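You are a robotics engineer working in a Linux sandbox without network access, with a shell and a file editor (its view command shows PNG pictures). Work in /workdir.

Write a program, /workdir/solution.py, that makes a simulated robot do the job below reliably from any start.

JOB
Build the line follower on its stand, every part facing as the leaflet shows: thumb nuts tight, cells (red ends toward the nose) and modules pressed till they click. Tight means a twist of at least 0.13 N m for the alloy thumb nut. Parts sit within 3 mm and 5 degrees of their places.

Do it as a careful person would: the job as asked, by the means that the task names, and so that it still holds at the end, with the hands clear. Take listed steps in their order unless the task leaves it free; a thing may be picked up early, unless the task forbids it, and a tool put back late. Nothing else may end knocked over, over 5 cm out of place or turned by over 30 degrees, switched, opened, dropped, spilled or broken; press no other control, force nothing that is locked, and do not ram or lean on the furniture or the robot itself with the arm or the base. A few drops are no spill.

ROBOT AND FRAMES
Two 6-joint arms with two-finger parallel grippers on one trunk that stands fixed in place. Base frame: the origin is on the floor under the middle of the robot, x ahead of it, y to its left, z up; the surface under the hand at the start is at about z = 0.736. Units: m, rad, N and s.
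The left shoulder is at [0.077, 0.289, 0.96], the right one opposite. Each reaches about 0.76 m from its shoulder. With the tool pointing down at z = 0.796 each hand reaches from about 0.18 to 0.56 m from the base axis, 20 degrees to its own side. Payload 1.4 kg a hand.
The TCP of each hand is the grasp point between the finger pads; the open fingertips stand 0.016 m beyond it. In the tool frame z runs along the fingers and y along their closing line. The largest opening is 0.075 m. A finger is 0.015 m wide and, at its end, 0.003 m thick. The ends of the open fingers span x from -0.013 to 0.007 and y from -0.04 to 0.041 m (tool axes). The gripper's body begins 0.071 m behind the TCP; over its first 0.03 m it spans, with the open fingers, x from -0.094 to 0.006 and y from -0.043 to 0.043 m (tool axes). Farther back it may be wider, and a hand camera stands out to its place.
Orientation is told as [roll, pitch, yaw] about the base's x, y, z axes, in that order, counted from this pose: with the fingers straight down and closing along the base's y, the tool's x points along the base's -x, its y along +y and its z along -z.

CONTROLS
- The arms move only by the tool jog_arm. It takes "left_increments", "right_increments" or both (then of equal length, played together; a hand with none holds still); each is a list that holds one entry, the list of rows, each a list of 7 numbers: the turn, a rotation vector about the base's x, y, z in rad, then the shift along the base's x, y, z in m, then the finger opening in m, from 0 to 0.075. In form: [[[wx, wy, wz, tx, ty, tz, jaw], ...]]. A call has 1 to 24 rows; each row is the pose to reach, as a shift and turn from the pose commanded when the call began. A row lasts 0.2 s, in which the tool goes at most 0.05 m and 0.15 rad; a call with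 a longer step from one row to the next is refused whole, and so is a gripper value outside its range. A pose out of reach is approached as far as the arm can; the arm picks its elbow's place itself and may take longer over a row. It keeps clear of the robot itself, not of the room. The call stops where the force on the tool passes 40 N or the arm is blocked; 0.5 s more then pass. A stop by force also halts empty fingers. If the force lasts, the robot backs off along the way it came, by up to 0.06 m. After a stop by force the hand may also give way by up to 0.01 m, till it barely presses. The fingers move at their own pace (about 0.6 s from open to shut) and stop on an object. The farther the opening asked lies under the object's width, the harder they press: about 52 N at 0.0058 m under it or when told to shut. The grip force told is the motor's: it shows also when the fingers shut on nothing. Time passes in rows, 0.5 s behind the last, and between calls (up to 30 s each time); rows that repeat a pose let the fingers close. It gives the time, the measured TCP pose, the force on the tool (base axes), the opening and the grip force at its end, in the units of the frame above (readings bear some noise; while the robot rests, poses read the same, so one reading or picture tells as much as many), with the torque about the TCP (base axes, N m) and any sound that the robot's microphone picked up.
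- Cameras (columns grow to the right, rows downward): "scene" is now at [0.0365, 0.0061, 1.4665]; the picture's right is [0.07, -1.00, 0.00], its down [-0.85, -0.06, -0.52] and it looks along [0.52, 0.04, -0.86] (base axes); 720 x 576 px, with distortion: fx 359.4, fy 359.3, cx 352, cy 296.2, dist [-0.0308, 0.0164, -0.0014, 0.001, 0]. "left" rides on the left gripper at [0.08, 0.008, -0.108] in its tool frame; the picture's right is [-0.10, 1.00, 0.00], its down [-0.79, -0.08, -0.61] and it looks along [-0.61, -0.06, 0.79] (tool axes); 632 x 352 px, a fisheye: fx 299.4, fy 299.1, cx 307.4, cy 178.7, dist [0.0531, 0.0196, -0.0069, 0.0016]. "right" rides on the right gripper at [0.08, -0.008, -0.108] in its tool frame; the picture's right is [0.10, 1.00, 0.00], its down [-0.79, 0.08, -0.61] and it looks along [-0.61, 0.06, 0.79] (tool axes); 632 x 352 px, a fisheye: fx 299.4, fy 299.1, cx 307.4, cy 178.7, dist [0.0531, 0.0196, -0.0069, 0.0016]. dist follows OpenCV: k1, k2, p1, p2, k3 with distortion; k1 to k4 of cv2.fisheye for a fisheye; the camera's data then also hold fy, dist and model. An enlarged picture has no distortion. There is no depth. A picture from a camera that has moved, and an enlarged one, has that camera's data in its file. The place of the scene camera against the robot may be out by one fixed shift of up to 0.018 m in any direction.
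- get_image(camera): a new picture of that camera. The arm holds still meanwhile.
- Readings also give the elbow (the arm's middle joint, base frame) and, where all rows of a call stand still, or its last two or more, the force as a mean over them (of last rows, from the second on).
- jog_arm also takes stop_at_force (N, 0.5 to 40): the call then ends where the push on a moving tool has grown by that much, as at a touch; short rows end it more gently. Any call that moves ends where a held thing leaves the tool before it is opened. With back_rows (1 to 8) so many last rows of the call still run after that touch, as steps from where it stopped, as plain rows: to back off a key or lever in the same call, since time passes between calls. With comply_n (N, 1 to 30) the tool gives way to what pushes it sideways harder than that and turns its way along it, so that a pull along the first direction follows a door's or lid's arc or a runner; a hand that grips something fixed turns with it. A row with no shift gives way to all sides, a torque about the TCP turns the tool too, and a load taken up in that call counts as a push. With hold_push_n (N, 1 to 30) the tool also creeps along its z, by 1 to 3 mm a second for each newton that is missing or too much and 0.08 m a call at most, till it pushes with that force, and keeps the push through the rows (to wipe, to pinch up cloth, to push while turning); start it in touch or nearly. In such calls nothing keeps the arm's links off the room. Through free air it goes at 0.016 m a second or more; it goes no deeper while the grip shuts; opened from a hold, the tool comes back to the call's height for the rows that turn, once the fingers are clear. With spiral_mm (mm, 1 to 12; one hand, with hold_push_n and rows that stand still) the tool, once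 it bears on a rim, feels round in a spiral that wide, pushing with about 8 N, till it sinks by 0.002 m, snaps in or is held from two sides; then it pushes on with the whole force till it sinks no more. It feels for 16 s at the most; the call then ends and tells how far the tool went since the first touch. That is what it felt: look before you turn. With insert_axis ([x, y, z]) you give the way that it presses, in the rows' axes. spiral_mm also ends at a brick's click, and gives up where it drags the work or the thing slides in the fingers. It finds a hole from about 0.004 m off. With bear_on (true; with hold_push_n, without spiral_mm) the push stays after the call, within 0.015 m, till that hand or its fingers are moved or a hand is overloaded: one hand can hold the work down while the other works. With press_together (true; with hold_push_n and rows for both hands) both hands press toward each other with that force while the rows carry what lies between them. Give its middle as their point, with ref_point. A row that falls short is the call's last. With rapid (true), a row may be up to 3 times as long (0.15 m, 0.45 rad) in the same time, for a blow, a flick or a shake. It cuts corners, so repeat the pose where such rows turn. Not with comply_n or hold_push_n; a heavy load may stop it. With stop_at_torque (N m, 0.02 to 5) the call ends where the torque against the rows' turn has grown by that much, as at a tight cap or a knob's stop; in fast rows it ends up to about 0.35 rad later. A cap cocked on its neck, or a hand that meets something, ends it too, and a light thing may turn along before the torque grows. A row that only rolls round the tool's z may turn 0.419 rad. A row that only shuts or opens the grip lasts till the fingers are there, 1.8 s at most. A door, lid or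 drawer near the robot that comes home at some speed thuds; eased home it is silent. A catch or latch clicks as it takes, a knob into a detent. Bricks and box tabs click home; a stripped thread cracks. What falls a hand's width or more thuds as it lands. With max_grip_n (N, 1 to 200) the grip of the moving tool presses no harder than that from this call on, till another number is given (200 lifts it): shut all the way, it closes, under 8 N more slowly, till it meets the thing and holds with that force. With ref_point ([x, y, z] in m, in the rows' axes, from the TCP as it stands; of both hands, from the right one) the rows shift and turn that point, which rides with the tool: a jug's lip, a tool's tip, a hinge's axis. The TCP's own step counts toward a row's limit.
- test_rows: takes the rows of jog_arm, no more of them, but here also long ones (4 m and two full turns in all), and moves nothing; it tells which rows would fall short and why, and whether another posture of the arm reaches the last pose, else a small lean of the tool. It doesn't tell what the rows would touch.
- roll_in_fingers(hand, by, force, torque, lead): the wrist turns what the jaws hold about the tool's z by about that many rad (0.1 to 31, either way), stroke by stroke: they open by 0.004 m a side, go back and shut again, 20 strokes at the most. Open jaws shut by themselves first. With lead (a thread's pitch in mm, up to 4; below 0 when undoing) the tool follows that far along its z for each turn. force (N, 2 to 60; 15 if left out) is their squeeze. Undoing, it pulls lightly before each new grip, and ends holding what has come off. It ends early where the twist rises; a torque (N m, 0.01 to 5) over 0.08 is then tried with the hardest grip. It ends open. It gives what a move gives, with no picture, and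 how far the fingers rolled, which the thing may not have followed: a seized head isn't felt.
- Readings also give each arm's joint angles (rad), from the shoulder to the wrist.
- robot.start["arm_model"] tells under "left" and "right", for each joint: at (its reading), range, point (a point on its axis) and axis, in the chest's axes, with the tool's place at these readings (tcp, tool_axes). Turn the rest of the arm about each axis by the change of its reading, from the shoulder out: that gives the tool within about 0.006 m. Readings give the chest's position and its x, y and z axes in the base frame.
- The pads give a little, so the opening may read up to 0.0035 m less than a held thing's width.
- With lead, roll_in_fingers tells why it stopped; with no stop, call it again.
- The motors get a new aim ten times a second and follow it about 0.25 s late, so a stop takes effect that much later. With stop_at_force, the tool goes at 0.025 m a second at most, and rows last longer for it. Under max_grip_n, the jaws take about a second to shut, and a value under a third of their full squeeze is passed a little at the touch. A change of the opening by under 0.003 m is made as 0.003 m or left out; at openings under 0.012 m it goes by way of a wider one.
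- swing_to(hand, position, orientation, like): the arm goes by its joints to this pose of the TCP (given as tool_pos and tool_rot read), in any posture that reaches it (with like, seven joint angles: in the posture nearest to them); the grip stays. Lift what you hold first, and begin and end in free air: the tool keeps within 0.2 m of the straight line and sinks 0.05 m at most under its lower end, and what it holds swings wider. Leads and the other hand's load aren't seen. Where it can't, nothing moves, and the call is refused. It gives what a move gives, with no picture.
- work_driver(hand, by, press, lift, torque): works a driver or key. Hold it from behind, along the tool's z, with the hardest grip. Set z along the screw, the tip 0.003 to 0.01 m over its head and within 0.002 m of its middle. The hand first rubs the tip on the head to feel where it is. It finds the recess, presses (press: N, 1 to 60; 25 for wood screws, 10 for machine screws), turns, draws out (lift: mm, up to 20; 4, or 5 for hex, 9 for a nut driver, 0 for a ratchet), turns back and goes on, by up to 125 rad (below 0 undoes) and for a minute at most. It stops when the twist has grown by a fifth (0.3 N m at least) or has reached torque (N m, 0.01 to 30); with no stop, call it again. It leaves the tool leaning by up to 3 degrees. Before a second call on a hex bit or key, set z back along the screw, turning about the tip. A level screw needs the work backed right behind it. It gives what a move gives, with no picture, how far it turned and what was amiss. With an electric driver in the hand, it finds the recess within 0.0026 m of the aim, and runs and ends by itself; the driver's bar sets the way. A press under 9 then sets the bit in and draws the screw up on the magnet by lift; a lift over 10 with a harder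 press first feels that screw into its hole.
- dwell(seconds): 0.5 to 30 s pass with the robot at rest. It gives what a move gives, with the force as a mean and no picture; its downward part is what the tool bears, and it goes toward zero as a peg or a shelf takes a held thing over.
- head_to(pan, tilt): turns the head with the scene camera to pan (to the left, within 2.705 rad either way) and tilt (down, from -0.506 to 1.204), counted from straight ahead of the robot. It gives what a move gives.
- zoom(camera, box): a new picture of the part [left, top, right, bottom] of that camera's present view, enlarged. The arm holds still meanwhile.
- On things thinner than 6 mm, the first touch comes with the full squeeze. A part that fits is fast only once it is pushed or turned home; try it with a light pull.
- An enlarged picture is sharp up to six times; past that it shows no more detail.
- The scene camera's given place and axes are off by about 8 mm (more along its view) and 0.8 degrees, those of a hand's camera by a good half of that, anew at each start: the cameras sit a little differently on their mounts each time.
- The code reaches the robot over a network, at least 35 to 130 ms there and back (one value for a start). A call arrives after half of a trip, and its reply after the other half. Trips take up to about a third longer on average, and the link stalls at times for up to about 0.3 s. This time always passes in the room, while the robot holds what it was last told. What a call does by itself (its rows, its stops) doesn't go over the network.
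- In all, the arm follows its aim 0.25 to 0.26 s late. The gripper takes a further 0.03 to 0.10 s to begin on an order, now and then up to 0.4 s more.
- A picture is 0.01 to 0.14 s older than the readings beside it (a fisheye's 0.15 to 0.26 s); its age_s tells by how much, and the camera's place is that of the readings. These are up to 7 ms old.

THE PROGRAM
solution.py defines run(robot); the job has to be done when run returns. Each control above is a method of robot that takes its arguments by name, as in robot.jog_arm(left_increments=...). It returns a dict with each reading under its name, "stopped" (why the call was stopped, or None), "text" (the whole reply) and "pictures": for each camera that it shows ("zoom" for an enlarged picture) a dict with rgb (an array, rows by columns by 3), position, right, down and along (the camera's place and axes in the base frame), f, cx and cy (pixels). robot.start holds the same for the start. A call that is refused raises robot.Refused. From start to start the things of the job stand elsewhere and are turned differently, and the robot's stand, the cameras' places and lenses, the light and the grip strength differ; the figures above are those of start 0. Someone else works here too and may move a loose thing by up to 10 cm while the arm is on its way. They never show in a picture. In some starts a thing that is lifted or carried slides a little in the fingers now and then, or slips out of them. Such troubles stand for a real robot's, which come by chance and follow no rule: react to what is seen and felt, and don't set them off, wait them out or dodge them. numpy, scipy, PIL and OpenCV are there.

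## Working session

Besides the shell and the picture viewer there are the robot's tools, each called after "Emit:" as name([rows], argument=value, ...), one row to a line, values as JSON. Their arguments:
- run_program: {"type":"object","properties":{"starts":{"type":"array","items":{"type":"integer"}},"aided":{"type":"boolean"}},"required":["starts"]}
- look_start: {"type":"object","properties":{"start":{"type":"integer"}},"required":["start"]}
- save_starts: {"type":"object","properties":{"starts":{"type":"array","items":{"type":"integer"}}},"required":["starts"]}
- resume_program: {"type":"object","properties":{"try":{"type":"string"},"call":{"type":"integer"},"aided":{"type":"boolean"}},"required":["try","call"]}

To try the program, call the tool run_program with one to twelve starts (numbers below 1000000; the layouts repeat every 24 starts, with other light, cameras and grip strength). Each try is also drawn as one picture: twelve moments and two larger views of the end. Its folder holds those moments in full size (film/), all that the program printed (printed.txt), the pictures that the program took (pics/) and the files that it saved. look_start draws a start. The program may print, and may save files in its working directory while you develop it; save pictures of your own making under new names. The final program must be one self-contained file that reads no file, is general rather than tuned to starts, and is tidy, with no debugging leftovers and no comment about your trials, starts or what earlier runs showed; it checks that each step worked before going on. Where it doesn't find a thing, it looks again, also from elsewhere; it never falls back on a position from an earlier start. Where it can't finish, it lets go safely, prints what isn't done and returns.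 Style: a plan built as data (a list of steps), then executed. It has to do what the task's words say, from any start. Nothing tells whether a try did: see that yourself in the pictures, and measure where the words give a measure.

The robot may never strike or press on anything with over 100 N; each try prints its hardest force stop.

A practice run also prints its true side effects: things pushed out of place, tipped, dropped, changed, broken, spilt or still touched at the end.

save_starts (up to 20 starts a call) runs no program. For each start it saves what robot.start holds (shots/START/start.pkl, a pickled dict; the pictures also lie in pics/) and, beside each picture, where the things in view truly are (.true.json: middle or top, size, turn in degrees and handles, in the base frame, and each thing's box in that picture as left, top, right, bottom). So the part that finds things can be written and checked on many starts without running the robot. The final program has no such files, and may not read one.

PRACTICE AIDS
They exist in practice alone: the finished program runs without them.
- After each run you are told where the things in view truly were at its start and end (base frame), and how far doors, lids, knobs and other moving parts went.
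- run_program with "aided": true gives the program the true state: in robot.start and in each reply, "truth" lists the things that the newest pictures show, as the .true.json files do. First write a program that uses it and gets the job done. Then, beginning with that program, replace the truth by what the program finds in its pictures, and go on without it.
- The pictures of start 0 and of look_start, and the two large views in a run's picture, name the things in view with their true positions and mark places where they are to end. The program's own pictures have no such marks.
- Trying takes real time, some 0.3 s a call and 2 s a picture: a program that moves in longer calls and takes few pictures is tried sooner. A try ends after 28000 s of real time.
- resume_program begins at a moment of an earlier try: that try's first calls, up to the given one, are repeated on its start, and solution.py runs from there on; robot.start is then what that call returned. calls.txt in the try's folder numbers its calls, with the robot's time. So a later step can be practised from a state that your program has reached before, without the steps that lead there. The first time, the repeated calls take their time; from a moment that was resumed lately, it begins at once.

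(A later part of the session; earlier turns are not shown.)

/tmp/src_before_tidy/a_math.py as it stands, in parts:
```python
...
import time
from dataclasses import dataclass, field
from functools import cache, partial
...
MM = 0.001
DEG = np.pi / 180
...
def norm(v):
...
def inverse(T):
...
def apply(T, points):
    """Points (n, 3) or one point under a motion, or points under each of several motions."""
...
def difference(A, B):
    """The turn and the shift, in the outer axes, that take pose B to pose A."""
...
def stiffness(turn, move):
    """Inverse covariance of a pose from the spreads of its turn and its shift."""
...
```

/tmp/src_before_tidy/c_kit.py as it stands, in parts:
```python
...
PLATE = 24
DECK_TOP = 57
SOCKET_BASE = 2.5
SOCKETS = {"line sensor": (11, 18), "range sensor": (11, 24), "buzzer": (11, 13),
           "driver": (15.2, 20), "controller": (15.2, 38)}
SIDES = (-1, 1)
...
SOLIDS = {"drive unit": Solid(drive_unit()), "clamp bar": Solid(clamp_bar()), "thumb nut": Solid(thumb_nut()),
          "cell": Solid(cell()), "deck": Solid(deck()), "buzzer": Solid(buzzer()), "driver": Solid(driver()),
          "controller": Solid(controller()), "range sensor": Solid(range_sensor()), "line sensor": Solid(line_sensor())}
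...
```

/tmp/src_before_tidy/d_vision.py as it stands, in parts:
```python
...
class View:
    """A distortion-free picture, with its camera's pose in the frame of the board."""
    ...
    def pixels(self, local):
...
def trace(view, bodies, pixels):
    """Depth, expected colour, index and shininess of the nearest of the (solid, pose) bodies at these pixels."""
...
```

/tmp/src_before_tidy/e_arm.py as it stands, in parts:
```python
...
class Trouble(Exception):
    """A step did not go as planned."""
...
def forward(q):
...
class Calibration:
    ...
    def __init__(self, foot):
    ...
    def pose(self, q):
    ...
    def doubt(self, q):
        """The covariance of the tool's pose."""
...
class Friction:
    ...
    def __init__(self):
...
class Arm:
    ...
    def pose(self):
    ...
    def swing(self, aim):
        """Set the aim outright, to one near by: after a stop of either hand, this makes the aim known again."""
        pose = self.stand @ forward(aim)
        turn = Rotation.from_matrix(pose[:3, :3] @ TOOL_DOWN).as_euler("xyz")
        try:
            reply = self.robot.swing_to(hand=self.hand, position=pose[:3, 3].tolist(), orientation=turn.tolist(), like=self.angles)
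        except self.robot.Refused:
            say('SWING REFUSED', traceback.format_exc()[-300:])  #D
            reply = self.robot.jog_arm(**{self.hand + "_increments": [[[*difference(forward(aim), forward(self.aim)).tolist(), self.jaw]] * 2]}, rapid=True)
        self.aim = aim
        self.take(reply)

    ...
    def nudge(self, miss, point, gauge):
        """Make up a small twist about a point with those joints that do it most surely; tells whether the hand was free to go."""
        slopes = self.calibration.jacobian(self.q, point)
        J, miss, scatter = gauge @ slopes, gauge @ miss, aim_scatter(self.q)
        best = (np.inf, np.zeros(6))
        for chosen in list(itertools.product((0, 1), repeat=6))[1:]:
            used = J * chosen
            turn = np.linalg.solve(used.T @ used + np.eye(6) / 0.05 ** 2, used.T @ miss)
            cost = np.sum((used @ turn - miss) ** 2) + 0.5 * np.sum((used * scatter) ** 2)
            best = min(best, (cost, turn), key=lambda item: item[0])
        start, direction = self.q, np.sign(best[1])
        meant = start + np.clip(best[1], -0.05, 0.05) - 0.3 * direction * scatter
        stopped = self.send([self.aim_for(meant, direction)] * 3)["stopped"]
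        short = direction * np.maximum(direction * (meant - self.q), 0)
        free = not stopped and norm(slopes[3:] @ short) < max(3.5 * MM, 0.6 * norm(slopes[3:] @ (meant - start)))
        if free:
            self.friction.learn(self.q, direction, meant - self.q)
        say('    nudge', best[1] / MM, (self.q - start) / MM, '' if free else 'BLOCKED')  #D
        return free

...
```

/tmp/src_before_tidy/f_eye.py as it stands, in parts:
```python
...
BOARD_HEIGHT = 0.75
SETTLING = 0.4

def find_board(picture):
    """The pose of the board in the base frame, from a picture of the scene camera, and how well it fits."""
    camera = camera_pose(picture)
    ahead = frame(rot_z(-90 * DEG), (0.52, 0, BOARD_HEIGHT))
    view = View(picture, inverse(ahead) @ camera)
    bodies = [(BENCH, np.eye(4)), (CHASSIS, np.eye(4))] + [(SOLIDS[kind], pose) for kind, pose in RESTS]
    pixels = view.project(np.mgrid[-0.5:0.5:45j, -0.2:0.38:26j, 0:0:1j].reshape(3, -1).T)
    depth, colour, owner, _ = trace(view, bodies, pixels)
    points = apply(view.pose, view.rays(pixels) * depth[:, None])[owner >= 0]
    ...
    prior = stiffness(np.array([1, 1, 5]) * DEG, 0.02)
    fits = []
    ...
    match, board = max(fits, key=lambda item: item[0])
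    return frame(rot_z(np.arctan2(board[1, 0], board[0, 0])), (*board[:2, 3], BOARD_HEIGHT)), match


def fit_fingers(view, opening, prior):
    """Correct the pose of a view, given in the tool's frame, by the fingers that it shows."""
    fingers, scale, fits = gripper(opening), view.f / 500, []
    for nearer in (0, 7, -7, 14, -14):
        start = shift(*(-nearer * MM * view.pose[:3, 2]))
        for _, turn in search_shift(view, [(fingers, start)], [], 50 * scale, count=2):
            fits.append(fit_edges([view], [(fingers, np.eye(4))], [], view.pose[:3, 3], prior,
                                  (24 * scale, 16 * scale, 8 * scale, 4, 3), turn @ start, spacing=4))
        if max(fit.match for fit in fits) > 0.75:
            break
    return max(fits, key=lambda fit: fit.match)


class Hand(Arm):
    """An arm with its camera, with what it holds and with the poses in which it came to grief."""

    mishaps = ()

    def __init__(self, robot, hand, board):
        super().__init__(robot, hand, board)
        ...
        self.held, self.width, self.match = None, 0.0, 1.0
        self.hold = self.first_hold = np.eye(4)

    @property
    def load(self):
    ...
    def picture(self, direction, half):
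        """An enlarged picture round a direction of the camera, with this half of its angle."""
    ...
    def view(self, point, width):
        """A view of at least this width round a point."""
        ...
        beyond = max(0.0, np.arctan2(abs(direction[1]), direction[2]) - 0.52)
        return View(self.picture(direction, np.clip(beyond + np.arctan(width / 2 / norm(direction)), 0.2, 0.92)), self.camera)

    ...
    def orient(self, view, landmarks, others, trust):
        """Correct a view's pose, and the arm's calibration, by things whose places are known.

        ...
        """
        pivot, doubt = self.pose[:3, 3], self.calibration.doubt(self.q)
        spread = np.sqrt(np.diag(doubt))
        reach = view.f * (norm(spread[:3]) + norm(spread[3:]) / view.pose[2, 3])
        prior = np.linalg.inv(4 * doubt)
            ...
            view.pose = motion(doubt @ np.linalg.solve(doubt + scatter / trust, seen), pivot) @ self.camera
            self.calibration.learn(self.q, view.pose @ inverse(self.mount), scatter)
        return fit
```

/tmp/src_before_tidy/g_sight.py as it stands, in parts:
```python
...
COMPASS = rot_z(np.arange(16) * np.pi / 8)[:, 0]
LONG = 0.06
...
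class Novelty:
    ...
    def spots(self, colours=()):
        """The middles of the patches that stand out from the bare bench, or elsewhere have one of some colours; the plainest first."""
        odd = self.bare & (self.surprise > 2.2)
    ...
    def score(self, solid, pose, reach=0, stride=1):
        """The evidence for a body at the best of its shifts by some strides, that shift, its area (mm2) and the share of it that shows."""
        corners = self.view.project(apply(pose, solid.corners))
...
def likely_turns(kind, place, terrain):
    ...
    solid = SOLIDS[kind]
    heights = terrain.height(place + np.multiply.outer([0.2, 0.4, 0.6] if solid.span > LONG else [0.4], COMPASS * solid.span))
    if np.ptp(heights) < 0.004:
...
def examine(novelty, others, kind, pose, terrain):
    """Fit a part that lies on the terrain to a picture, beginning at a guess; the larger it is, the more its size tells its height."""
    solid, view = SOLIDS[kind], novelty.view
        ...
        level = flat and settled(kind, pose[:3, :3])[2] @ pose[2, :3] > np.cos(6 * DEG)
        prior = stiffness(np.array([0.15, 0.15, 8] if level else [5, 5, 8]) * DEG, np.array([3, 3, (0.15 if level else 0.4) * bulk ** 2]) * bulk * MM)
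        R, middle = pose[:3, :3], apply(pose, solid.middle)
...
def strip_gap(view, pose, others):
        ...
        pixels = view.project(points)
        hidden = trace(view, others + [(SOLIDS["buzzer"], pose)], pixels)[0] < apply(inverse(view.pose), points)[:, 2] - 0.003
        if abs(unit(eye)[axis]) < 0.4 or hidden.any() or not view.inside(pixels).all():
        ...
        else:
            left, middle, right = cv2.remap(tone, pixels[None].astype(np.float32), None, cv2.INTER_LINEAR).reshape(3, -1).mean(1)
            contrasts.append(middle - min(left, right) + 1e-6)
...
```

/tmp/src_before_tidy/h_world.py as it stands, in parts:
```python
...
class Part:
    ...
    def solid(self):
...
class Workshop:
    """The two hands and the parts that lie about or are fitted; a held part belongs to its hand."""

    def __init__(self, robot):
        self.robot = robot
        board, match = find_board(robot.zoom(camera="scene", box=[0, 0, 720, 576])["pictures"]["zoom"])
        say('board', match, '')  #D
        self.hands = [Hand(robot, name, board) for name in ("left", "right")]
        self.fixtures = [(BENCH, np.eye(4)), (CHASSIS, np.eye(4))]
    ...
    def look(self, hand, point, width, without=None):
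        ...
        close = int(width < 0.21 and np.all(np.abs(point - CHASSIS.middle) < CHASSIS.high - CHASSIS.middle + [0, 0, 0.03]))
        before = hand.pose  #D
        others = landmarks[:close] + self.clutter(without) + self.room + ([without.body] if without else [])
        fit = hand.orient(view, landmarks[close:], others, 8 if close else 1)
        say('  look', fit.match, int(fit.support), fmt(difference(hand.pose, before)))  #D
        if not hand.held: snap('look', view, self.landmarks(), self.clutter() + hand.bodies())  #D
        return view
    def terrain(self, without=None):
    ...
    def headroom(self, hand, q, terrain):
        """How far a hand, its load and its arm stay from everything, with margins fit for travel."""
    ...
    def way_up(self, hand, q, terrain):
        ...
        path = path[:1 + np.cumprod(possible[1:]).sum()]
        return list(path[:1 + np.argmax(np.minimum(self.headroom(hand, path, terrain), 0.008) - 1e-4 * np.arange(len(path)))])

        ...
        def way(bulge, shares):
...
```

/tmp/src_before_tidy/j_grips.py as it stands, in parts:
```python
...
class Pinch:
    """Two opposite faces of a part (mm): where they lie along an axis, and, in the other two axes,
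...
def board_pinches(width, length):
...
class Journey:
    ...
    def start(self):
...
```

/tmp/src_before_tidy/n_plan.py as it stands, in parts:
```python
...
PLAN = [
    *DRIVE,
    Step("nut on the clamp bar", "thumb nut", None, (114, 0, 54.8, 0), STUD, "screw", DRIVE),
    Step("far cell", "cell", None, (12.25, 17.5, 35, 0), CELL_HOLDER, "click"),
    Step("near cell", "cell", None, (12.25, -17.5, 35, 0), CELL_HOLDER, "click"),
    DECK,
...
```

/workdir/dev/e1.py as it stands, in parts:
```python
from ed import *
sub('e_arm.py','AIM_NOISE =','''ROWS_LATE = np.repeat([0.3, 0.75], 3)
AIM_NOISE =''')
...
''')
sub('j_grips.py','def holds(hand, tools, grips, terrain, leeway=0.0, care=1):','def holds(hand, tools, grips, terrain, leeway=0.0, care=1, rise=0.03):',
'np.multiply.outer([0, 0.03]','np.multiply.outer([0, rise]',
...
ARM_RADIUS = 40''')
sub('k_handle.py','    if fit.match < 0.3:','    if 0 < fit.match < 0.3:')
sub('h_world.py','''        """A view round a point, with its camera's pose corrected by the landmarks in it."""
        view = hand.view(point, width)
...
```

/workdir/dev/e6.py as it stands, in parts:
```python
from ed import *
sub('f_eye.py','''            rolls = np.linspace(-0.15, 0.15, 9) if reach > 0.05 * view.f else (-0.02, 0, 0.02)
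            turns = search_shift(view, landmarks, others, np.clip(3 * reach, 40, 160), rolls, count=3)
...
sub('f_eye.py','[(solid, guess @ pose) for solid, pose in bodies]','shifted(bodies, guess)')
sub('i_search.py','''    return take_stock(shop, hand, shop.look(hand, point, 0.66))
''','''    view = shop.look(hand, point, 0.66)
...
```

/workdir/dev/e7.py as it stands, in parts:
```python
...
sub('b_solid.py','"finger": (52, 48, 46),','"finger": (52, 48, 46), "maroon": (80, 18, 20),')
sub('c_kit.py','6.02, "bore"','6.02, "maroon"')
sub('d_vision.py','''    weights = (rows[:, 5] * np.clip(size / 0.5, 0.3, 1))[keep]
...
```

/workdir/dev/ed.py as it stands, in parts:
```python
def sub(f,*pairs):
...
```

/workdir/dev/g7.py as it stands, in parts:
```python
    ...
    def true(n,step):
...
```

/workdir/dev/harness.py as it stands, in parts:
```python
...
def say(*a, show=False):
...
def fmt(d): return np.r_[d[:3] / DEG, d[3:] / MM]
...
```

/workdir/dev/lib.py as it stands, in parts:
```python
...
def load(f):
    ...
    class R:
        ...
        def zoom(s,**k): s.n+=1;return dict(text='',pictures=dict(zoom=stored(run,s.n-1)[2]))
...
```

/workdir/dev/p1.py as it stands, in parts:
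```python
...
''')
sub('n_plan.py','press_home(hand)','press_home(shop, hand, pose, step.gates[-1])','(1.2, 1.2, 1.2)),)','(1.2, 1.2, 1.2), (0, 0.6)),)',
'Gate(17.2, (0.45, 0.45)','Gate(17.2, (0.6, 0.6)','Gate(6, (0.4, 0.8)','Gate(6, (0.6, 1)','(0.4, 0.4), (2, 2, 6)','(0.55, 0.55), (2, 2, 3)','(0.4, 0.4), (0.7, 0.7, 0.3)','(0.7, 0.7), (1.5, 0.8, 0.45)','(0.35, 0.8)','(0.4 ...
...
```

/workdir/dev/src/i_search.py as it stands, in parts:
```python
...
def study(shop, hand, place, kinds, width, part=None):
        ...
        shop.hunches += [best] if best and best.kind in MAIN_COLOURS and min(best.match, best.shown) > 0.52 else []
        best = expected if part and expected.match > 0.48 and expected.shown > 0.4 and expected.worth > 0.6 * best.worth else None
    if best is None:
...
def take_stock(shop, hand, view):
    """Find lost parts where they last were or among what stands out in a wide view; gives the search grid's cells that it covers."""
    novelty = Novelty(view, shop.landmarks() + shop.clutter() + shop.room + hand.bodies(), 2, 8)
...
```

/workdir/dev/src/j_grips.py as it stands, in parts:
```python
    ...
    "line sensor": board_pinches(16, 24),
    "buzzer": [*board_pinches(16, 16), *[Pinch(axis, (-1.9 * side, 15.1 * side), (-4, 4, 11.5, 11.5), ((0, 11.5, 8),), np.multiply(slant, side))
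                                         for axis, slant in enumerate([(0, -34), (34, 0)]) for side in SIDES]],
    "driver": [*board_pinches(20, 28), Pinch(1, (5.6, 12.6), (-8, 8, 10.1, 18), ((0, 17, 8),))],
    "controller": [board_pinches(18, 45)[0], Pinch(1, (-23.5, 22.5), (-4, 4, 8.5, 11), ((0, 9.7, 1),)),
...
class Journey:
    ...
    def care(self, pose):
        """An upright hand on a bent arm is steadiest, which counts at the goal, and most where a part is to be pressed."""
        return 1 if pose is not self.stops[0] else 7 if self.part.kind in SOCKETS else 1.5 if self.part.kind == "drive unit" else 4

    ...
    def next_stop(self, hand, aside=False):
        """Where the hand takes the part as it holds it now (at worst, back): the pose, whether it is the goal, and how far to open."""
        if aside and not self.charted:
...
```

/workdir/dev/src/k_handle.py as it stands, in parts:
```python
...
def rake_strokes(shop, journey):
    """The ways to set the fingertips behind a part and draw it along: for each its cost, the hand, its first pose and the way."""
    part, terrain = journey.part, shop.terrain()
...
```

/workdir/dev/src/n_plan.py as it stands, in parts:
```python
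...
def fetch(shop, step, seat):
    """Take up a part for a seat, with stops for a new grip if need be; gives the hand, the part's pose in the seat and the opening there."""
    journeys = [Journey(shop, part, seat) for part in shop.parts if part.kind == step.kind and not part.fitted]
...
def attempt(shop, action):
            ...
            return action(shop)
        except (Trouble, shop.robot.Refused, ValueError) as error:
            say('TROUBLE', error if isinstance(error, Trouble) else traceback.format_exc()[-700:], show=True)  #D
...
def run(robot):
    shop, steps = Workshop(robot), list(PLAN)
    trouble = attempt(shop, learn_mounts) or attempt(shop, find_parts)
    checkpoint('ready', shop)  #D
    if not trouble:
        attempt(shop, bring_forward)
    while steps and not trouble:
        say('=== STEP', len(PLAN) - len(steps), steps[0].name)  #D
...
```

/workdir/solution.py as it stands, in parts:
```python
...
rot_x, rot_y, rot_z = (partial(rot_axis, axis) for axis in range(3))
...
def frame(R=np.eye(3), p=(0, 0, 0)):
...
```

```bash
cd /workdir/dev; python - <<'E'
from ed import *
sub('a_math.py', "from dataclasses import dataclass, field", "from dataclasses import dataclass")
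sub('c_kit.py', "DECK_TOP = 57\n", "")
sub('f_eye.py', "def find_board(picture):", "def fit_board(picture):",
"""(*board[:2, 3], BOARD_HEIGHT)), match

""", '''(*board[:2, 3], BOARD_HEIGHT)), match


def find_board(robot):
    """Look for the board with the scene camera, and if it does not show well, again with the head turned."""
    height, width, _ = robot.start["pictures"]["scene"]["rgb"].shape
    fits = []
    for pan in (None, 0.0, 0.3, -0.3):
        if pan is not None:
            robot.head_to(pan=pan, tilt=0.95)
            time.sleep(SETTLING)
        fits.append(fit_board(robot.zoom(camera="scene", box=[0, 0, width, height])["pictures"]["zoom"]))
        board, match = max(fits, key=lambda item: item[1])
        say('board', match, '')  #D
        if match > 0.42:
            break
    if match < 0.3:
        raise Trouble("the board with the kit is not to be seen")
    return board

''',
"""    mishaps = ()

""", "",
"        self.hold = self.first_hold = np.eye(4)\n", "        self.hold = self.first_hold = np.eye(4)\n        self.mishaps = ()\n",
"""        return View(self.picture(direction, np.clip(beyond + np.arctan(width / 2 / norm(direction)), 0.2, 0.92)), self.camera)""",
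"""        half = np.clip(beyond + np.arctan(width / 2 / norm(direction)), 0.2, 0.92)
        return View(self.picture(direction, half), self.camera)""",
"""        pivot, doubt = self.pose[:3, 3], self.calibration.doubt(self.q)
""", """        pivot, doubt = self.pose[:3, 3], self.calibration.doubt(self.q)
        before = self.pose  #D
""",
"""inverse(self.mount), scatter)
        return fit""", """inverse(self.mount), scatter)
        say('  look', fit.match, int(fit.support), fmt(difference(self.pose, before)))  #D""")
sub('h_world.py', """    def __init__(self, robot):
        self.robot = robot
        board, match = find_board(robot.zoom(camera="scene", box=[0, 0, 720, 576])["pictures"]["zoom"])
        say('board', match, '')  #D
""", """    def __init__(self, robot):
        self.robot, board = robot, find_board(robot)
""", "        before = hand.pose  #D\n", "",
"        fit = hand.orient(view,", "        hand.orient(view,",
"        say('  look', fit.match, int(fit.support), fmt(difference(hand.pose, before)))  #D\n", "",
"""        return list(path[:1 + np.argmax(np.minimum(self.headroom(hand, path, terrain), 0.008) - 1e-4 * np.arange(len(path)))])""",
"""        clear = np.minimum(self.headroom(hand, path, terrain), 0.008)
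        return list(path[:1 + np.argmax(clear - 1e-4 * np.arange(len(path)))])""")
sub('e_arm.py', """            reply = self.robot.jog_arm(**{self.hand + "_increments": [[[*difference(forward(aim), forward(self.aim)).tolist(), self.jaw]] * 2]}, rapid=True)""",
"""            row = [*difference(forward(aim), forward(self.aim)).tolist(), self.jaw]
            reply = self.robot.jog_arm(**{self.hand + "_increments": [[row, row]]}, rapid=True)""",
'"""Make up a small twist about a point with those joints that do it most surely; tells whether the hand was free to go."""',
'"""Make up a small twist about a point with the joints that do it most surely; tells whether they were free."""')
sub('g_sight.py', '"""The middles of the patches that stand out from the bare bench, or elsewhere have one of some colours; the plainest first."""',
'"""The middles of patches that stand out from the bare bench or have one of some colours; the plainest first."""',
'"""The evidence for a body at the best of its shifts by some strides, that shift, its area (mm2) and the share of it that shows."""',
'"""The evidence for a body at the best of some shifts, that shift, its area (mm2) and the share that shows."""',
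'"""Fit a part that lies on the terrain to a picture, beginning at a guess; the larger it is, the more its size tells its height."""',
'"""Fit a part on the terrain to a picture, from a guess; the larger it is, the more its size tells its height."""',
"""        prior = stiffness(np.array([0.15, 0.15, 8] if level else [5, 5, 8]) * DEG, np.array([3, 3, (0.15 if level else 0.4) * bulk ** 2]) * bulk * MM)""",
"""        tilt, rise = (0.15, 0.15) if level else (5, 0.4)
        prior = stiffness(np.array([tilt, tilt, 8]) * DEG, np.array([3, 3, rise * bulk ** 2]) * bulk * MM)""",
"""        hidden = trace(view, others + [(SOLIDS["buzzer"], pose)], pixels)[0] < apply(inverse(view.pose), points)[:, 2] - 0.003""",
"""        depths = trace(view, others + [(SOLIDS["buzzer"], pose)], pixels)[0]
        hidden = depths < apply(inverse(view.pose), points)[:, 2] - 0.003""",
"""            left, middle, right = cv2.remap(tone, pixels[None].astype(np.float32), None, cv2.INTER_LINEAR).reshape(3, -1).mean(1)""",
"""            samples = cv2.remap(tone, pixels[None].astype(np.float32), None, cv2.INTER_LINEAR)
            left, middle, right = samples.reshape(3, -1).mean(1)""",
"""    heights = terrain.height(place + np.multiply.outer([0.2, 0.4, 0.6] if solid.span > LONG else [0.4], COMPASS * solid.span))""",
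"""    shares = [0.2, 0.4, 0.6] if solid.span > LONG else [0.4]
    heights = terrain.height(place + np.multiply.outer(shares, COMPASS * solid.span))""")
sub('i_search.py', """        best = expected if part and expected.match > 0.48 and expected.shown > 0.4 and expected.worth > 0.6 * best.worth else None""",
"""        still_there = part and expected.match > 0.48 and expected.shown > 0.4 and expected.worth > 0.6 * best.worth
        best = expected if still_there else None""",
'''"""Find lost parts where they last were or among what stands out in a wide view; gives the search grid's cells that it covers."""''',
'''"""Find lost parts where they last were or among what stands out in a wide view; gives the cells that it covers."""''')
sub('j_grips.py', """    "buzzer": [*board_pinches(16, 16), *[Pinch(axis, (-1.9 * side, 15.1 * side), (-4, 4, 11.5, 11.5), ((0, 11.5, 8),), np.multiply(slant, side))
                                         for axis, slant in enumerate([(0, -34), (34, 0)]) for side in SIDES]],""",
"""    "buzzer": [*board_pinches(16, 16),
               *[Pinch(axis, (-1.9 * side, 15.1 * side), (-4, 4, 11.5, 11.5), ((0, 11.5, 8),), np.multiply(slant, side))
                 for axis, slant in enumerate([(0, -34), (34, 0)]) for side in SIDES]],""",
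"""        return 1 if pose is not self.stops[0] else 7 if self.part.kind in SOCKETS else 1.5 if self.part.kind == "drive unit" else 4""",
"""        if pose is not self.stops[0]:
            return 1
        return 7 if self.part.kind in SOCKETS else 1.5 if self.part.kind == "drive unit" else 4""",
'"""Where the hand takes the part as it holds it now (at worst, back): the pose, whether it is the goal, and how far to open."""',
'"""Where the part goes as it is held (at worst, back): the pose, whether it is the goal, how far to open."""')
sub('k_handle.py', '"""The ways to set the fingertips behind a part and draw it along: for each its cost, the hand, its first pose and the way."""',
'"""The ways to set the fingertips behind a part and draw it along: each one\'s cost, hand, first pose and way."""')
sub('n_plan.py', '''"""Take up a part for a seat, with stops for a new grip if need be; gives the hand, the part's pose in the seat and the opening there."""''',
'''"""Take up a part for a seat, with stops for a new grip if need be.

    Gives the hand, the part's pose in the seat and how far the fingers may open there.
    """''',
"except (Trouble, shop.robot.Refused, ValueError) as error:", "except (Trouble, shop.robot.Refused, ValueError, IndexError, cv2.error) as error:",
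"""    shop, steps = Workshop(robot), list(PLAN)
""", """    try:
        shop, steps = Workshop(robot), list(PLAN)
    except (Trouble, robot.Refused) as trouble:
        print(f"Nothing is done, because {trouble}.")
        return
""")
E
cat > wrap.py <<'E'
import ast,glob,io,tokenize
W=120
def once(src):
    lines=src.split('\n');stack=[];c={}
    toks=list(tokenize.generate_tokens(io.StringIO(src).readline))
    for p,t in zip(toks,toks[1:]):
        if p.string in '([{' and p.type==tokenize.OP: stack.append(p.end[1] if t.start[0]==p.start[0] and t.type!=tokenize.NL else len(lines[p.start[0]])-len(lines[p.start[0]].lstrip()))
        if p.string in ')]}' and p.type==tokenize.OP: stack.pop()
        r,k=t.start
        if stack and p.end[0]==r and k>p.end[1]:
            pr=0 if t.string=='for' else 1 if p.string==',' else 1.2 if t.string in('if','and','or','&','|') else 1.5 if t.string in('+','-') else None
            if pr is not None: c.setdefault(r,[]).append((len(stack)*2+pr,k,stack[-1]))
    for r,l in enumerate(lines,1):
        if len(l)>W and not l.endswith('#D'):
            ok=[(s-k/1000,k,i) for s,k,i in c.get(r,[]) if k<=W+1 and i+len(l)-k<=W and k>i+6]
            if ok:
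                _,k,i=min(ok);lines[r-1:r]=[l[:k].rstrip(),' '*i+l[k:]];return '\n'.join(lines)
    return src
for f in sorted(glob.glob('src/*.py')):
    s=o=open(f).read()
    while (n:=once(s))!=s: s=n
    assert ast.dump(ast.parse(s))==ast.dump(ast.parse(o));open(f,'w').write(s)
E
python wrap.py; python build.py; python tidy.py; grep -v '#D$' src/*.py | awk '{i=index($0,":"); if (length($0)-i>120) print}' | cut -c5-
```

```text
unused []
e_arm.py:        """Blend the readings of tool and joints; the links follow the motors once the gears' give and play are used up."""
e_arm.py:        """Aims for a path and for a last row at its end, led by as much as the damped joints lag; also the directions."""
g_sight.py:    """Which of some pixels looks most like a nut's bore, dark in an even ring; gives its point at the height of a place."""
i_search.py:    """A buzzer looks alike after a quarter turn but for its strips; where they do not show, the earlier pose decides."""
j_grips.py:        """An upright hand on a bent arm is steadiest, which counts at the goal, and most where a part is to be pressed."""
```

Emit:
save_starts(starts=[900,901,902,903,904,905,906,907,908,909,910,911,912,913,914,915,916,917,918,919])

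```text
shots/900: start.pkl, pics/000_scene.true.json, pics/000_right.true.json, pics/000_left.true.json
shots/901: start.pkl, pics/000_scene.true.json, pics/000_right.true.json, pics/000_left.true.json
shots/902: start.pkl, pics/000_scene.true.json, pics/000_right.true.json, pics/000_left.true.json
shots/903: start.pkl, pics/000_scene.true.json, pics/000_right.true.json, pics/000_left.true.json
shots/904: start.pkl, pics/000_scene.true.json, pics/000_right.true.json, pics/000_left.true.json
shots/905: start.pkl, pics/000_scene.true.json, pics/000_right.true.json, pics/000_left.true.json
shots/906: start.pkl, pics/000_scene.true.json, pics/000_right.true.json, pics/000_left.true.json
shots/907: start.pkl, pics/000_scene.true.json, pics/000_right.true.json, pics/000_left.true.json
shots/908: start.pkl, pics/000_scene.true.json, pics/000_right.true.json, pics/000_left.true.json
shots/909: start.pkl, pics/000_scene.true.json, pics/000_right.true.json, pics/000_left.true.json
shots/910: start.pkl, pics/000_scene.true.json, pics/000_right.true.json, pics/000_left.true.json
shots/911: start.pkl, pics/000_scene.true.json, pics/000_right.true.json, pics/000_left.true.json
shots/912: start.pkl, pics/000_scene.true.json, pics/000_right.true.json, pics/000_left.true.json
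shots/913: start.pkl, pics/000_scene.true.json, pics/000_right.true.json, pics/000_left.true.json
shots/914: start.pkl, pics/000_scene.true.json, pics/000_right.true.json, pics/000_left.true.json
shots/915: start.pkl, pics/000_scene.true.json, pics/000_right.true.json, pics/000_left.true.json
shots/916: start.pkl, pics/000_scene.true.json, pics/000_right.true.json, pics/000_left.true.json
shots/917: start.pkl, pics/000_scene.true.json, pics/000_right.true.json, pics/000_left.true.json
shots/918: start.pkl, pics/000_scene.true.json, pics/000_right.true.json, pics/000_left.true.json
shots/919: start.pkl, pics/000_scene.true.json, pics/000_right.true.json, pics/000_left.true.json
```

```bash
cd /workdir/dev; python - <<'E'
from ed import *
sub('e_arm.py', "the links follow the motors once the gears' give and play are used up", "the links follow the motors once the gears' play is used up",
 "Aims for a path and for a last row at its end, led by as much as the damped joints lag; also the directions.", "Aims for a path and for a last row at its end, led by as much as the joints lag; also the directions.")
sub('g_sight.py', "dark in an even ring; gives its point at the height of a place.", "dark in an even ring, as a point level with a place.")
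sub('i_search.py', "where they do not show, the earlier pose decides.", "if they do not show, the earlier pose decides.")
sub('j_grips.py', "which counts at the goal, and most where a part is to be pressed.", "which counts at the goal, most of all for pressing.")
E
python build.py; awk 'length>120' ../solution.py; python - <<'E'
from lib import *
import json
for n in range(900,920):
    s=pickle.load(open(f'../shots/{n}/start.pkl','rb'));p=dict(s['pictures']['scene'])
    K=np.array([[p['f'],0,p['cx']],[0,p.get('fy',p['f']),p['cy']],[0,0,1]]);K2=K.copy();K2[1,1]=p['f']
    p['rgb']=cv2.undistort(p['rgb'],K,np.array(p.get('dist',[0]*5),float),None,K2)
    b,m=fit_board(p)
    T=sum([json.load(open(f)) if isinstance(json.load(open(f)),list) else json.load(open(f))['things'] for f in glob.glob(f'../shots/{n}/pics/*.true.json')],[])
    try:
        dk=[x for x in T if x['name']=='upper deck'][0];bar=[x for x in T if x['name']=='clamp bar'][0]
        A=np.array(dk['centre']);v=A-bar['centre'];R=rot_z(np.arctan2(v[1],v[0])-np.radians(7.28));B=frame(R,A-R@[.2712,.065,.0165])
        print(n,round(m,2),np.round(fmt(difference(b,B))[2:],0),int(p['rgb'].mean()),end=' | ')
    except IndexError: print(n,round(m,2),'no truth',end=' | ')
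E
```

```text
900 0.81 [ 0. 18. 20.  4.] 97 | 901 0.76 [  0. -14. -11.  -8.] 97 | 902 0.67 [  0. -18. -11.  -1.] 95 | 903 0.73 [ 1. -7. 14.  0.] 107 | 904 0.82 [-0. 24. 18. -2.] 111 | 905 0.65 [ -0. -12.   3.  -3.] 89 | 906 0.69 [ 1. -6.  5. -5.] 112 | 907 0.7 [ 0.  9. 17. -2.] 96 | 908 0.56 [0. 5. 9. 7.] 88 | 909 0.65 [ 1. 18. -1. -3.] 95 | 910 0.67 [  1. -16.  -3.  -4.] 82 | 911 0.79 [0. 8. 5. 3.] 99 | 912 0.56 [  0.  16. -29.   1.] 109 | 913 0.82 [ 1. -3. 16.  2.] 104 | 914 0.7 [ 0. 10. -3. -5.] 108 | 915 0.74 [ 1.  6. 10.  3.] 72 | 916 0.65 [  0. -12.   4. -10.] 88 | 917 0.64 [ -0. -12.  -0.  -7.] 80 | 918 0.69 [-1.  3.  2.  0.] 78 | 919 0.7 [-0. 11.  3.  2.] 102 | 
```

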